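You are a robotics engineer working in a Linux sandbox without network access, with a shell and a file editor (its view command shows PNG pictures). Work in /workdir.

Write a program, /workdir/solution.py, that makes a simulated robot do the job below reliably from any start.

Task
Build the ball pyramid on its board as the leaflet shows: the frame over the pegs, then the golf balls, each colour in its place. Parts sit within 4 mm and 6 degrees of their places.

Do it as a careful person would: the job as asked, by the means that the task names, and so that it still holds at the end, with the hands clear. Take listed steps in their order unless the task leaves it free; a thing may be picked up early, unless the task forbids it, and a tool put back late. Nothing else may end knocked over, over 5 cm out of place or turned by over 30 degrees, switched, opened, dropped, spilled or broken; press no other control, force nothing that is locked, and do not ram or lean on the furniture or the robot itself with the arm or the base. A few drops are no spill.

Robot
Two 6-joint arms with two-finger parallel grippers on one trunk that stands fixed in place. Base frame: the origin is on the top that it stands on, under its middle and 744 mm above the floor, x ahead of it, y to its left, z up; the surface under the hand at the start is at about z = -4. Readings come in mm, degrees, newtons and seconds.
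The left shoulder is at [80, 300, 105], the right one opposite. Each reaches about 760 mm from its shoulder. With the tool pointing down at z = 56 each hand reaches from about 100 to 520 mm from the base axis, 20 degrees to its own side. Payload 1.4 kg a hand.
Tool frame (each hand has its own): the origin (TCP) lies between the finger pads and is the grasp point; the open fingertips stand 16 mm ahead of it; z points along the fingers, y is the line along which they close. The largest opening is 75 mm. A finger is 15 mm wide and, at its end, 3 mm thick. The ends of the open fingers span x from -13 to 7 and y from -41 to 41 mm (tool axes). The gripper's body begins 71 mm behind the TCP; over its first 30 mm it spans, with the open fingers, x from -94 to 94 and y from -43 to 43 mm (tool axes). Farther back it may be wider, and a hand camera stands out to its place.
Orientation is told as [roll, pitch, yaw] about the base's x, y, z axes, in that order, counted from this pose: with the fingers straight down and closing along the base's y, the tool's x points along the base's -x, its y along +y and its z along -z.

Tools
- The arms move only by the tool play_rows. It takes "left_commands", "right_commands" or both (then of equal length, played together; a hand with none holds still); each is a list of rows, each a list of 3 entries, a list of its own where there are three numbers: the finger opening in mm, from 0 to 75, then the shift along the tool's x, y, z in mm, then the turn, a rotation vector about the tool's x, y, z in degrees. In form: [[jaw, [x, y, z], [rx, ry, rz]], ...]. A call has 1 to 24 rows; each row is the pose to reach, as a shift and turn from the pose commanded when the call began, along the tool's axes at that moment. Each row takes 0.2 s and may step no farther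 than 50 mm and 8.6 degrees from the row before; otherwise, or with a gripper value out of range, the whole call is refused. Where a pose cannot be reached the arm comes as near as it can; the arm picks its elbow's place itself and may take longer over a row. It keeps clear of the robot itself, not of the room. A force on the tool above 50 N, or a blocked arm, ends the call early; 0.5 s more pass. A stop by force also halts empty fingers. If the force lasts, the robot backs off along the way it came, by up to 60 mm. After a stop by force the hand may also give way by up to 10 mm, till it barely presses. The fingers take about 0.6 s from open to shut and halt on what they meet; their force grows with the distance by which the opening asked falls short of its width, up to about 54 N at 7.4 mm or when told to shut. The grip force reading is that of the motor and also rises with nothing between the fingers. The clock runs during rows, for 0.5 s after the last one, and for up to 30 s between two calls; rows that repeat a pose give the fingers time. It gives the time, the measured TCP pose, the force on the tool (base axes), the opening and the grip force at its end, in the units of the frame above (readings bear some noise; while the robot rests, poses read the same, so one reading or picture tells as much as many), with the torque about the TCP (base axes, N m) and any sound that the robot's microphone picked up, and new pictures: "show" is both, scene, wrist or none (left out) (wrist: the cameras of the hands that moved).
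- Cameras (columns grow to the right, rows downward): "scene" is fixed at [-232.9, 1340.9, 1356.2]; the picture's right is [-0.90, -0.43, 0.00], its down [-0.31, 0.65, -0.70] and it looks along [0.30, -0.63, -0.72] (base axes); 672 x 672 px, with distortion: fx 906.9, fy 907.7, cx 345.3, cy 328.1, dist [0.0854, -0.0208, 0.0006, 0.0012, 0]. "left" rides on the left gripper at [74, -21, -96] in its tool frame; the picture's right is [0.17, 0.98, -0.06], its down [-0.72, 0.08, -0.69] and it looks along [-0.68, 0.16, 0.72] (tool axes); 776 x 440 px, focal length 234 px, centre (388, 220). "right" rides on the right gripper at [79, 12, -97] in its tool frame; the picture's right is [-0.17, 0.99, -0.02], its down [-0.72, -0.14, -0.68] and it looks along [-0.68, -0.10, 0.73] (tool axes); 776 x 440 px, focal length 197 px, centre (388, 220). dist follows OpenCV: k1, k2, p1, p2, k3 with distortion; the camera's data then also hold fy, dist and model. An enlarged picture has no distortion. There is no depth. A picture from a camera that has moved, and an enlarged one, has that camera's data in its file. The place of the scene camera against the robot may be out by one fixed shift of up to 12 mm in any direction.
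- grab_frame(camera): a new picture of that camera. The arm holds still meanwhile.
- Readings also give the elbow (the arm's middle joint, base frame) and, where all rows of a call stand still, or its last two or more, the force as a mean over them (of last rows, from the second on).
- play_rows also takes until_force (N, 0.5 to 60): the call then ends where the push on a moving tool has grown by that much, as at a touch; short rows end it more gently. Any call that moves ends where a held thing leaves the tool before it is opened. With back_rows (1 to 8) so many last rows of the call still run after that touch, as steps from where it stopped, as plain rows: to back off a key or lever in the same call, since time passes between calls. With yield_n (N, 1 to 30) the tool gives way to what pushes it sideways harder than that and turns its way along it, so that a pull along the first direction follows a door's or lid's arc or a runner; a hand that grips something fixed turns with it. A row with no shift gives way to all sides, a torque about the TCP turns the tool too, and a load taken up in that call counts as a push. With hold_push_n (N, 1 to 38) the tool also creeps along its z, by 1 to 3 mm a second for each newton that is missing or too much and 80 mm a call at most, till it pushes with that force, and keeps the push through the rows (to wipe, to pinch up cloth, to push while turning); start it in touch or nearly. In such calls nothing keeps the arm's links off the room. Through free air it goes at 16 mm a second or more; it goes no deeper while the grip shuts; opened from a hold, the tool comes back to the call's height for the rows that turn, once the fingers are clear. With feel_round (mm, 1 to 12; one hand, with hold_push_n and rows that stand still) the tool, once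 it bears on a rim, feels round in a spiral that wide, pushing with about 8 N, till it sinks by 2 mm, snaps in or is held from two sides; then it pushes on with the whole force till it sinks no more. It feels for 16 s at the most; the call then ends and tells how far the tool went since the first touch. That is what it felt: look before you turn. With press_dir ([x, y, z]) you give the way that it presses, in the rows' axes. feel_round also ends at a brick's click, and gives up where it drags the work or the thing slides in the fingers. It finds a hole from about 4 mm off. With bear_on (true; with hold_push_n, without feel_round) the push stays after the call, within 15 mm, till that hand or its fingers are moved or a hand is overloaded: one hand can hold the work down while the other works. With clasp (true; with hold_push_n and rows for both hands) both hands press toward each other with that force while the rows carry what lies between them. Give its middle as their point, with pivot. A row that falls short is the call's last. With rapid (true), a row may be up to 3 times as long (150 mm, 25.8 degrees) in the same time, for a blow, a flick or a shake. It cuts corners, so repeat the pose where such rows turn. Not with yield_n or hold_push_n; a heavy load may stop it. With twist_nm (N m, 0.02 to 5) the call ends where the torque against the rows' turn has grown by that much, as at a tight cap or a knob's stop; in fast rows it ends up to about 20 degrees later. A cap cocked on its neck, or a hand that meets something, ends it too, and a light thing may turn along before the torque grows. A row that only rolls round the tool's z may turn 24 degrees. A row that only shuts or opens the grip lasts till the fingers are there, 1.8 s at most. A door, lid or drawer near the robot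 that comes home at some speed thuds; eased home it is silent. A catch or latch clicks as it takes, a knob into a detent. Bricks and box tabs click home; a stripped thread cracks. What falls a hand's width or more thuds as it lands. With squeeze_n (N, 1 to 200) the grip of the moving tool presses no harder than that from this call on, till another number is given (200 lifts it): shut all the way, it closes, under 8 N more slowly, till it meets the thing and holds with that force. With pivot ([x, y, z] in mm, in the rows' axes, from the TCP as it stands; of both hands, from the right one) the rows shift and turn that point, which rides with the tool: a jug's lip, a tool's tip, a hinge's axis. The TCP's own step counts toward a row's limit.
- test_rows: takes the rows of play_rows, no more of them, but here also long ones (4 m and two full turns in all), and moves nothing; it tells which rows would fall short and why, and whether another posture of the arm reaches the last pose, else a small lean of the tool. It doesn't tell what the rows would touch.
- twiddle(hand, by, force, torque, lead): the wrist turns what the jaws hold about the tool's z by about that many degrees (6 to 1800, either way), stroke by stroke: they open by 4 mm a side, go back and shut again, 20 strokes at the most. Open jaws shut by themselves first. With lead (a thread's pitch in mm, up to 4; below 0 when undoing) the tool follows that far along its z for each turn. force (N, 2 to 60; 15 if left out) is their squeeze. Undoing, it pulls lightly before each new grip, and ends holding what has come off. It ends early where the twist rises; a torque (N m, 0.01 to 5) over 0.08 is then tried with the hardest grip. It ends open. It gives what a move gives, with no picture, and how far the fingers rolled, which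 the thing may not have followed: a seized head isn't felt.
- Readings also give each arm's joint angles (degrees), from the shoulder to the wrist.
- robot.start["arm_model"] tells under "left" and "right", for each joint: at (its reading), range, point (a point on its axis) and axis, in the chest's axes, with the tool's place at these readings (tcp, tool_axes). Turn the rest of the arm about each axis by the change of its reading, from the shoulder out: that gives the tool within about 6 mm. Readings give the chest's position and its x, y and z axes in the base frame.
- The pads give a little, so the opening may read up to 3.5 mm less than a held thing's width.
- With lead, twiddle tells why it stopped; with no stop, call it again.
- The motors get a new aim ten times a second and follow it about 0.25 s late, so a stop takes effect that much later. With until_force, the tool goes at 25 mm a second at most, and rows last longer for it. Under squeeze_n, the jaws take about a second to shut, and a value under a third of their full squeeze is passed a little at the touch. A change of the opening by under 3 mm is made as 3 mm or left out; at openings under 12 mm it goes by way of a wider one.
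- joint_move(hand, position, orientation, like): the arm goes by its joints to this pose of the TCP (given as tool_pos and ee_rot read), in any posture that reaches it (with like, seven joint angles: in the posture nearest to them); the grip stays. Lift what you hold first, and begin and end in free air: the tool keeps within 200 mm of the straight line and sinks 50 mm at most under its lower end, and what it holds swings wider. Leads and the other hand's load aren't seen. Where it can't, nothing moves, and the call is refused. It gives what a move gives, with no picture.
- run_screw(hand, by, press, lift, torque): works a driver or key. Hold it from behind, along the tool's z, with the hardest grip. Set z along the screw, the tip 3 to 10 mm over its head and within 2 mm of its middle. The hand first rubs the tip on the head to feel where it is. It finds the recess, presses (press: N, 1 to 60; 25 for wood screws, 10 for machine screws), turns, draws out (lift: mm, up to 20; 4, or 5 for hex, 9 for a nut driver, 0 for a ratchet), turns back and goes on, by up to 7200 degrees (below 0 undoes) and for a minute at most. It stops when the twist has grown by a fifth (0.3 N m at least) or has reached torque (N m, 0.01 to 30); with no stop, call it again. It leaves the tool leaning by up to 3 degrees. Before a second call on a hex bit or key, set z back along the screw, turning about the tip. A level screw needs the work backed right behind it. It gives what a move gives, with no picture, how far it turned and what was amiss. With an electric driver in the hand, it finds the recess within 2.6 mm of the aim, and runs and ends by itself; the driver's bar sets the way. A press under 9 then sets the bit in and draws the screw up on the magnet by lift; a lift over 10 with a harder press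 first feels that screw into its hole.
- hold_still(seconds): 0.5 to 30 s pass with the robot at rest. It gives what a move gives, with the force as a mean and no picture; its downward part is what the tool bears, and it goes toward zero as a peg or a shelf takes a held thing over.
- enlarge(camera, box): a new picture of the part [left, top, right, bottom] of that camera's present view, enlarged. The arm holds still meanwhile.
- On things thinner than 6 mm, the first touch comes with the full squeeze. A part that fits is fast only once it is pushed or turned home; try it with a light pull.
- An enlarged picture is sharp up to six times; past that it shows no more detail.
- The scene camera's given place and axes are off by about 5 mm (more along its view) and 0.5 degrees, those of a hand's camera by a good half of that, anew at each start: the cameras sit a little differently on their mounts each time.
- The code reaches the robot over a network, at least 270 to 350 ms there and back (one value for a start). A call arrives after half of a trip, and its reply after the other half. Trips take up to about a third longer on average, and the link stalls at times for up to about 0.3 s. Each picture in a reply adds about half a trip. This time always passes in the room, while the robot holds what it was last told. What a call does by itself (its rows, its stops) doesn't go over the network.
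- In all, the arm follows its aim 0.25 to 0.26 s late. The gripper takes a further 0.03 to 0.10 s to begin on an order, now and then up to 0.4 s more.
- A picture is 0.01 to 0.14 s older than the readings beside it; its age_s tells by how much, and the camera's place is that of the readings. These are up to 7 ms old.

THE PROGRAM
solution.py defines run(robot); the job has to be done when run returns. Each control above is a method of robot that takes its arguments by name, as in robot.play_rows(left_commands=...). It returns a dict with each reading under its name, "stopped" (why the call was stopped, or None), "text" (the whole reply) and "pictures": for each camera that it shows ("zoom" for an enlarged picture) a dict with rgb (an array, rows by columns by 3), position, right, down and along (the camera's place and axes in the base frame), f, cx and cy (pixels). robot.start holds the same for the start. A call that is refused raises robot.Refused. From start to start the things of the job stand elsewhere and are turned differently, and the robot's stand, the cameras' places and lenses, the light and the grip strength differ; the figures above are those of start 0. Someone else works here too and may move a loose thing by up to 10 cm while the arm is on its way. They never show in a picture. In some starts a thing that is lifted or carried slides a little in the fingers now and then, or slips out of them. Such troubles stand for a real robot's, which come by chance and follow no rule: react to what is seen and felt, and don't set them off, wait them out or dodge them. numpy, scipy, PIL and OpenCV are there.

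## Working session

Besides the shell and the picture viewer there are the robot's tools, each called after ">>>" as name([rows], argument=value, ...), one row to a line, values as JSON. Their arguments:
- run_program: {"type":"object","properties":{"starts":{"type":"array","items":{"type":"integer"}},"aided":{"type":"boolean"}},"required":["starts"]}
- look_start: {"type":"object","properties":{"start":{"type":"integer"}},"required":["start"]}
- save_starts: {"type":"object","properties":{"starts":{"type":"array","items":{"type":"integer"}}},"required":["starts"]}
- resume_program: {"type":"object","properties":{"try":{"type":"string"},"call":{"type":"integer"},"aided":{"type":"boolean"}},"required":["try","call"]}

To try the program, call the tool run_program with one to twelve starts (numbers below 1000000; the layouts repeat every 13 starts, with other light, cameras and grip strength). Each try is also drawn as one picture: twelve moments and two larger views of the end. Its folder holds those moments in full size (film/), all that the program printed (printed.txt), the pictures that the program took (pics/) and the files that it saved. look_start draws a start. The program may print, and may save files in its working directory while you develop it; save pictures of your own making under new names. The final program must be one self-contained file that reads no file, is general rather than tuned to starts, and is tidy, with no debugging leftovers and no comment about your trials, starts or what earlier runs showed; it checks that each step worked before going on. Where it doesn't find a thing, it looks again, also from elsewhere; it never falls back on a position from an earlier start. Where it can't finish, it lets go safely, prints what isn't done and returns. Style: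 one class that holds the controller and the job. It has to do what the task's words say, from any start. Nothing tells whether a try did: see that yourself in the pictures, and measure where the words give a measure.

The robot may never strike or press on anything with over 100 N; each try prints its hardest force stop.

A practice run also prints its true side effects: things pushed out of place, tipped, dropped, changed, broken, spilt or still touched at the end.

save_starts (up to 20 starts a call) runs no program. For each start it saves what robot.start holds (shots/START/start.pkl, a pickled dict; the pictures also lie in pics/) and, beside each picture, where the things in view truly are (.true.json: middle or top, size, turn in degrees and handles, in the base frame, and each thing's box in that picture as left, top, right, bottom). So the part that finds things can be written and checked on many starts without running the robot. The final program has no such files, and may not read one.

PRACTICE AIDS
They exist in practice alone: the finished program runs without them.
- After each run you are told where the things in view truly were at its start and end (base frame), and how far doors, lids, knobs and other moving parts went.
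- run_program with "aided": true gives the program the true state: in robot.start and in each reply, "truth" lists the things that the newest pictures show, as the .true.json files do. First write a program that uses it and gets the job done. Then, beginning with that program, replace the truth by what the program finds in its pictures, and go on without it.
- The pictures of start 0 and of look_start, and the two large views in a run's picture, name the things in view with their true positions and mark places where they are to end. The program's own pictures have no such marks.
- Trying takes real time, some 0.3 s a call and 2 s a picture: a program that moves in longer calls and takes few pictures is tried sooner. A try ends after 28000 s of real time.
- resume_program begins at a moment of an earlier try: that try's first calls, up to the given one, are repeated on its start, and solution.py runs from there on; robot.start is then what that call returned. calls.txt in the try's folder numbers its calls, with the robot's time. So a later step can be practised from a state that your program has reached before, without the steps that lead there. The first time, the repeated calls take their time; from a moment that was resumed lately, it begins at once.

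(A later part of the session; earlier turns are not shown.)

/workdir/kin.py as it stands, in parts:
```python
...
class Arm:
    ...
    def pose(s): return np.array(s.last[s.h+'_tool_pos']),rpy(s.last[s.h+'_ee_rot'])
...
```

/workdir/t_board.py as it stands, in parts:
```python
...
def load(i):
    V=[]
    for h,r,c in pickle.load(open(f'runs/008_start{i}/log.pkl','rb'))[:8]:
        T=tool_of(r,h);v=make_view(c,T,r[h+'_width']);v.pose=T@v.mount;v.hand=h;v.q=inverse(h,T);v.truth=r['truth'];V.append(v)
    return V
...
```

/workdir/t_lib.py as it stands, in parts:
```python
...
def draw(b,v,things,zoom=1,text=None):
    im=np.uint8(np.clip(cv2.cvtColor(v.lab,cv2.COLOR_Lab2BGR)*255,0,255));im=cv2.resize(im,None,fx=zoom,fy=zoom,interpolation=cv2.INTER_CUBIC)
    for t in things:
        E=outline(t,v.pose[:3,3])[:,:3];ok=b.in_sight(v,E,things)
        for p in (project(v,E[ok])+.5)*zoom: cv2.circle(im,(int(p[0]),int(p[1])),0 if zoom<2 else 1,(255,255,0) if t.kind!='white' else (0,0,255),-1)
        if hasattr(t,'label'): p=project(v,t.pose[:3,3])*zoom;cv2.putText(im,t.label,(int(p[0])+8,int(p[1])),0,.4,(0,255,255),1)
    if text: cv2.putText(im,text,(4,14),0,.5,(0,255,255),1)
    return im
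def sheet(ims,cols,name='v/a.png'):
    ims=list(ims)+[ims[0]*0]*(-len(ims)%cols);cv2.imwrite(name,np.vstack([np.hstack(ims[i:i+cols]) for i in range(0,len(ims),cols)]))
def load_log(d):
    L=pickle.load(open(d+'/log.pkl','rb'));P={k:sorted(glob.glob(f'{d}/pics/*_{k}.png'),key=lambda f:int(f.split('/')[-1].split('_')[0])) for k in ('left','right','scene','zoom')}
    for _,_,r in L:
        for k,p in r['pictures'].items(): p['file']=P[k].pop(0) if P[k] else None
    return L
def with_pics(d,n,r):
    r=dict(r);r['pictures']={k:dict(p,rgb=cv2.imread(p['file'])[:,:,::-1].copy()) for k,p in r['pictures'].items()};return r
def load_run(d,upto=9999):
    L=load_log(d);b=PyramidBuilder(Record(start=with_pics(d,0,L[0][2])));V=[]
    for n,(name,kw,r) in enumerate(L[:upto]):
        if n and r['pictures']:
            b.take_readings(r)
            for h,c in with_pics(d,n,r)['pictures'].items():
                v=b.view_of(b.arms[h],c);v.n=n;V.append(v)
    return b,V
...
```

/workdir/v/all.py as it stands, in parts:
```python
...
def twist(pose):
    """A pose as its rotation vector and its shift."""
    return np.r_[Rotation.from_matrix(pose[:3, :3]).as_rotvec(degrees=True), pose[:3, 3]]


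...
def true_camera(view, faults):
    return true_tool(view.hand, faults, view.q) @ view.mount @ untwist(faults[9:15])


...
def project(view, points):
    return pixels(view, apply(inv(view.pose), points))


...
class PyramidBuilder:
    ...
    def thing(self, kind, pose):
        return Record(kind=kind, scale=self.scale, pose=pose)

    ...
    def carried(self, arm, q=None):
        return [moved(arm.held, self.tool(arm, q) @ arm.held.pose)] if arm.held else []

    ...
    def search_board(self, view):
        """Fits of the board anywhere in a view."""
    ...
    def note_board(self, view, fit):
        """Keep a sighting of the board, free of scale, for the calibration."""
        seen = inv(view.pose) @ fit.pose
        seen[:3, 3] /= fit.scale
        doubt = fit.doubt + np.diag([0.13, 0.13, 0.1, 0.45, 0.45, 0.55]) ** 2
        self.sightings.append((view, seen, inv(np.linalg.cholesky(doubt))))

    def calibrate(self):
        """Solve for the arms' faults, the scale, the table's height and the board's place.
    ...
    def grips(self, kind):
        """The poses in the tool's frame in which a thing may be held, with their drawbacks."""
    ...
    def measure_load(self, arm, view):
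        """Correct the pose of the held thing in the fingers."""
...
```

```bash
cd /workdir && grep -E '^\[(11[1-9]|14[0-7]) ' runs/010_start17/notes.txt | grep -E 'glide|off|down' | cut -c1-170;echo; awk '/STEP light/{n++} n==1' runs/010_start9/notes.txt | cut -c1-170 | tail -12
cat >> t_lib.py <<'E'
def pic(d,n,box=None,zoom=1):
    L=load_log(d);im=cv2.imread(list(L[n][2]['pictures'].values())[0]['file'])
    if box: im=im[box[1]:box[3],box[0]:box[2]]
    im=cv2.resize(im,None,fx=zoom,fy=zoom,interpolation=cv2.INTER_CUBIC);cv2.putText(im,f'{d[5:]} {n}',(4,14),0,.5,(0,255,255),1);return im
E
cat > t_x.py <<'E'
from t_lib import *
L=load_log('runs/010_start9');print([n for n in range(100,113) if L[n][2]['pictures']])
sheet([pic('runs/010_start17',117),pic('runs/010_start17',120),pic('runs/010_start9',109),pic('runs/010_start9',112)],2)
E
python3 t_x.py
```

```text
[111 287s]    glide [-0.61 -0.18 -1.13] [0.22 0.14 0.02] lag [-0.12  0.03 -0.37  0.21  0.03 -0.09] F [-2.2, 0.2, -1.5]
[112 288s]    glide [ 0.57 -0.04  0.57] [ 0.23  0.04 -0.02] lag [ 0.   -0.08 -0.05 -0.01 -0.2  -0.21] F [-2.6, -0.6, -1.2]
[113 289s]   off [ 1.33  0.2  28.07] [ 0.85  0.21 28.  ]
[114 291s]    glide [ 0.11 -0.12  7.37] [-0.02 -0.03  0.09] lag [ 0.01  0.39  1.08 -1.59 -0.17 -0.3 ] F [1.4, 0.9, 4.9]
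[115 293s]    glide [-0.03 -0.13  7.26] [ 0.02 -0.42  0.05] lag [ 0.02  1.23  1.61 -2.02 -0.15 -0.36] F [2.3, 1.6, 8.8]
[116 294s]    glide [-0.16 -0.15  7.06] [ 0.06 -0.71  0.07] lag [ 0.04  2.12  1.2  -1.59 -0.12 -0.44] F [-1.9, -0.1, 9.0]
[117 295s]   down [-0.43 -0.19  7.26] [-0.52 -0.19  7.72]
[140 349s]   off [-0.41  0.11 26.57] [-0.54  0.12 26.4 ]
[141 351s]    glide [0.74 0.2  8.06] [ 0.09 -0.03  0.11] lag [ 0.08  0.57  1.45 -2.   -0.47 -0.04] F [-0.1, -0.1, 8.8]
[142 352s]    glide [ 0.69 -0.02  7.8 ] [ 0.18 -0.52  0.16] lag [ 0.18  1.53  2.24 -2.59 -0.46 -0.3 ] F [-0.5, -0.4, 13.7]
[143 354s]    glide [ 0.43 -0.2   6.89] [ 0.08 -0.32  0.11] lag [ 0.28  1.74  2.16 -2.52 -0.43 -0.5 ] F [-1.0, -1.5, 14.1]
[144 355s]   down [ 0.42 -0.63  7.95] [ 0.57 -0.63  8.  ]

[104 296s]    glide [ 0.11  0.07 -1.14] [-0.33 -0.04 -0.01] lag [-0.06  0.14 -0.25  0.22 -0.37 -0.1 ] F [-0.7, 0.8, -2.8]
[105 297s]   load [-0.21 -1.2   0.09 -0.86  0.14  2.53] [0.76 0.75 0.73] 87
[105 297s]   board [-0.01 -0.04 -0.19  0.66  0.39  0.3 ] sup 0.93 457
[105 297s]   off [ 0.06  0.11 26.32] [-0.77  0.07 29.15]
[106 299s]    glide [-0.39 -1.01  7.66] [ 0.1  -0.17  0.13] lag [ 0.1   1.06  0.53 -1.27 -0.38 -0.38] F [-0.2, 0.1, 4.3]
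[107 301s]    glide [-0.36 -0.54  6.79] [-0.   -0.07  0.23] lag [ 0.14  1.72  1.35 -2.47 -0.34 -0.65] F [-0.9, -0.3, 8.7]
[108 302s]    glide [-0.64 -0.16  6.79] [-0.11 -0.18  0.23] lag [ 0.01  1.78  1.73 -2.39 -0.16 -0.74] F [-1.8, 0.0, 10.6]
[109 303s]   load [-1.29  0.2  -0.06  0.86 -0.4  -1.76] [0.82 0.81 0.84] 88
[109 303s]   board [ 0.07 -0.09  0.13 -0.77  0.07 -0.83] sup 0.91 424
[109 303s]   down [-0.2  -0.29  6.03] [-0.33 -0.29  5.34]
[112 309s]   board [-0.07  0.15 -0.05  0.49 -0.53  1.12] sup 0.94 657
[112 309s]   placed (array([ 0.  , -0.01, -0.38, -0.1 ,  0.46,  0.43]), np.float64(0.9251346373490976)) truth [ 0.8 -1.7  4.4] [ 0.6 -1.9 -1.4]
[101, 105, 109, 112]
```

View /workdir/v/a.png

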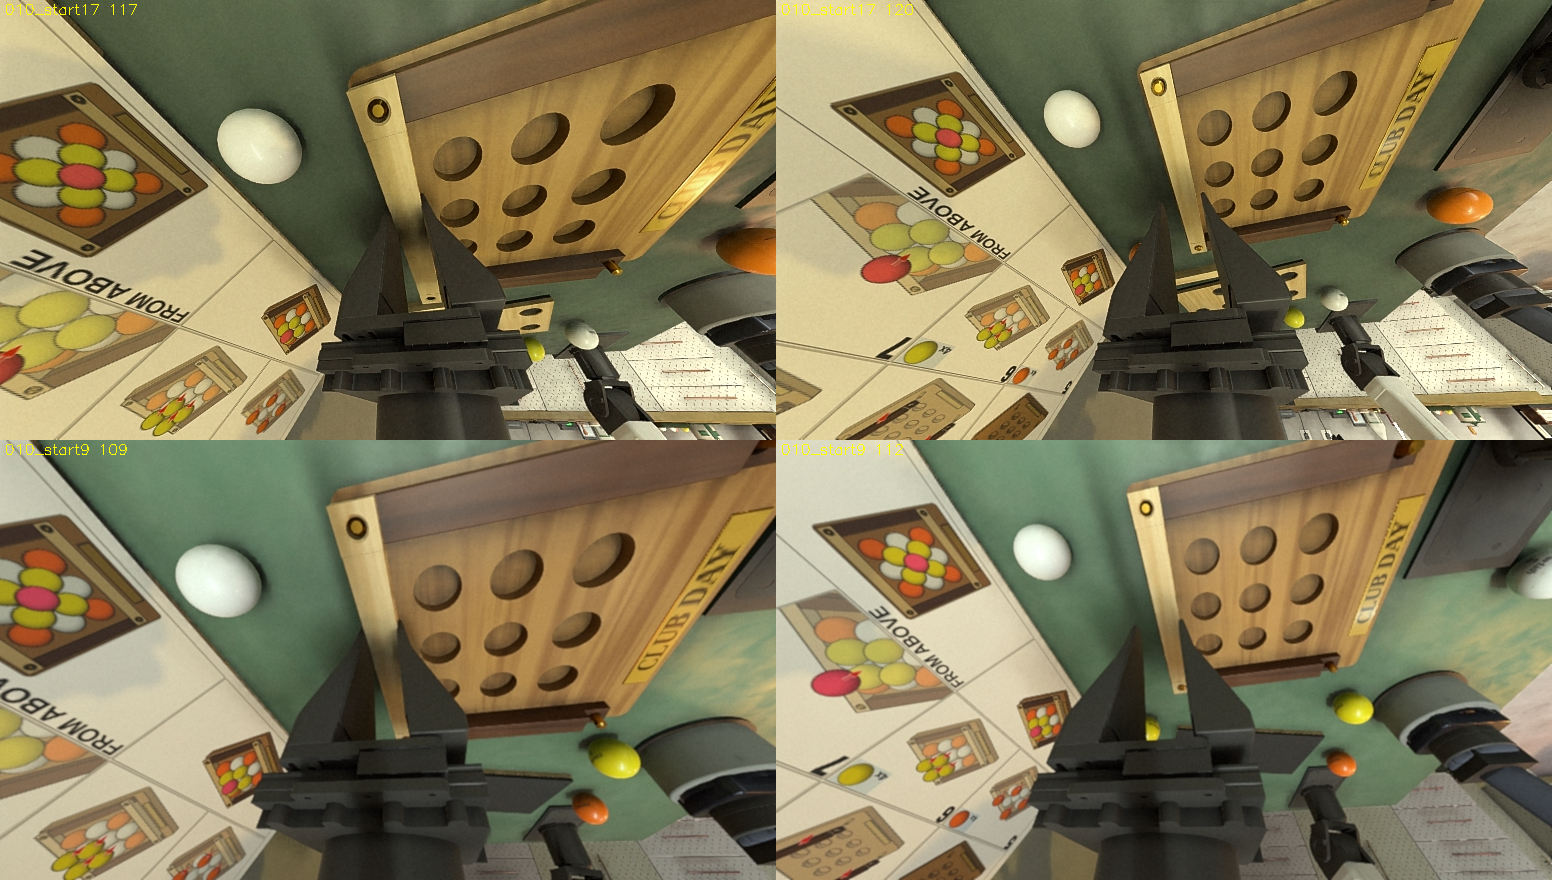

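```bash
cd /workdir && cat >> t_lib.py <<'E'
class Replay:
    """Feeds a logged run back to the program; raises StopIteration at call `upto`."""
    class Refused(Exception): pass
    def __init__(s,d,upto=9999):
        s.d=d;s.L=load_log(d);s.start=with_pics(d,0,s.L[0][2]);s.n=0;s.upto=upto
    def play_rows(s,**kw):
        s.n+=1
        if s.n>s.upto or s.n>=len(s.L): raise StopIteration
        return with_pics(s.d,s.n,s.L[s.n][2])
def load_cal(d):
    """Builder calibrated from the first 20 views of a run (cached), and all views by call number."""
    import os
    b,V=load_run(d);f=d+'/cal.pkl'
    if not os.path.exists(f):
        b.board=b.thing('board',np.eye(4));F=[(v,x) for v in V[:20] for x in sorted(b.search_board(v),key=lambda x:-x.support)[:1]]
        b.board=max((x for _,x in F),key=lambda x:(x.support-.8)*x.shown)
        for v,x in F:
            if norm(twist(inv(b.board.pose)@x.pose)*[5,5,5,1,1,1])<120:b.note_board(v,x)
        b.calibrate();pickle.dump((b.scale,b.table,b.board.pose,{h:a.faults for h,a in b.arms.items()}),open(f,'wb'))
    b.scale,b.table,P,F=pickle.load(open(f,'rb'));b.board=b.thing('board',P)
    for h in F:b.arms[h].faults=F[h]
    for v in V:v.pose=true_camera(v,F[v.hand])
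    return b,{v.n:v for v in V}
E
cat > t_x.py <<'E'
from t_lib import *
I=[]
for d,n,kind in (('runs/010_start10',59,'dark'),('runs/010_start13',84,'dark'),('runs/010_start17',62,'dark'),('runs/010_start17',110,'light')):
    b,V=load_cal(d);v=V[n];arm=b.arms[v.hand];arm.q=v.q;g=b.grips(kind)[0][1];arm.held=b.thing(kind,g)
    b.measure_load(arm,v);print(twist(inv(g)@arm.held.pose));v.load=[]
    p=project(v,b.carried(arm)[0].pose[:3,3]);x=int(p[0]*3)
    I.append(draw(b,v,b.carried(arm),3)[60:960,x-200:x+190])
sheet(I,4)
E
python3 t_x.py
```

```text
[ 1.09 -0.74 -0.49  0.53 -0.34  3.47]
[ 1.12 -0.28 -0.23  2.1  -1.05  2.51]
[-0.3  -0.64 -0.05  3.85 -0.38 -0.34]
[-0.83 -0.38  0.32  1.76 -0.24  0.09]
```

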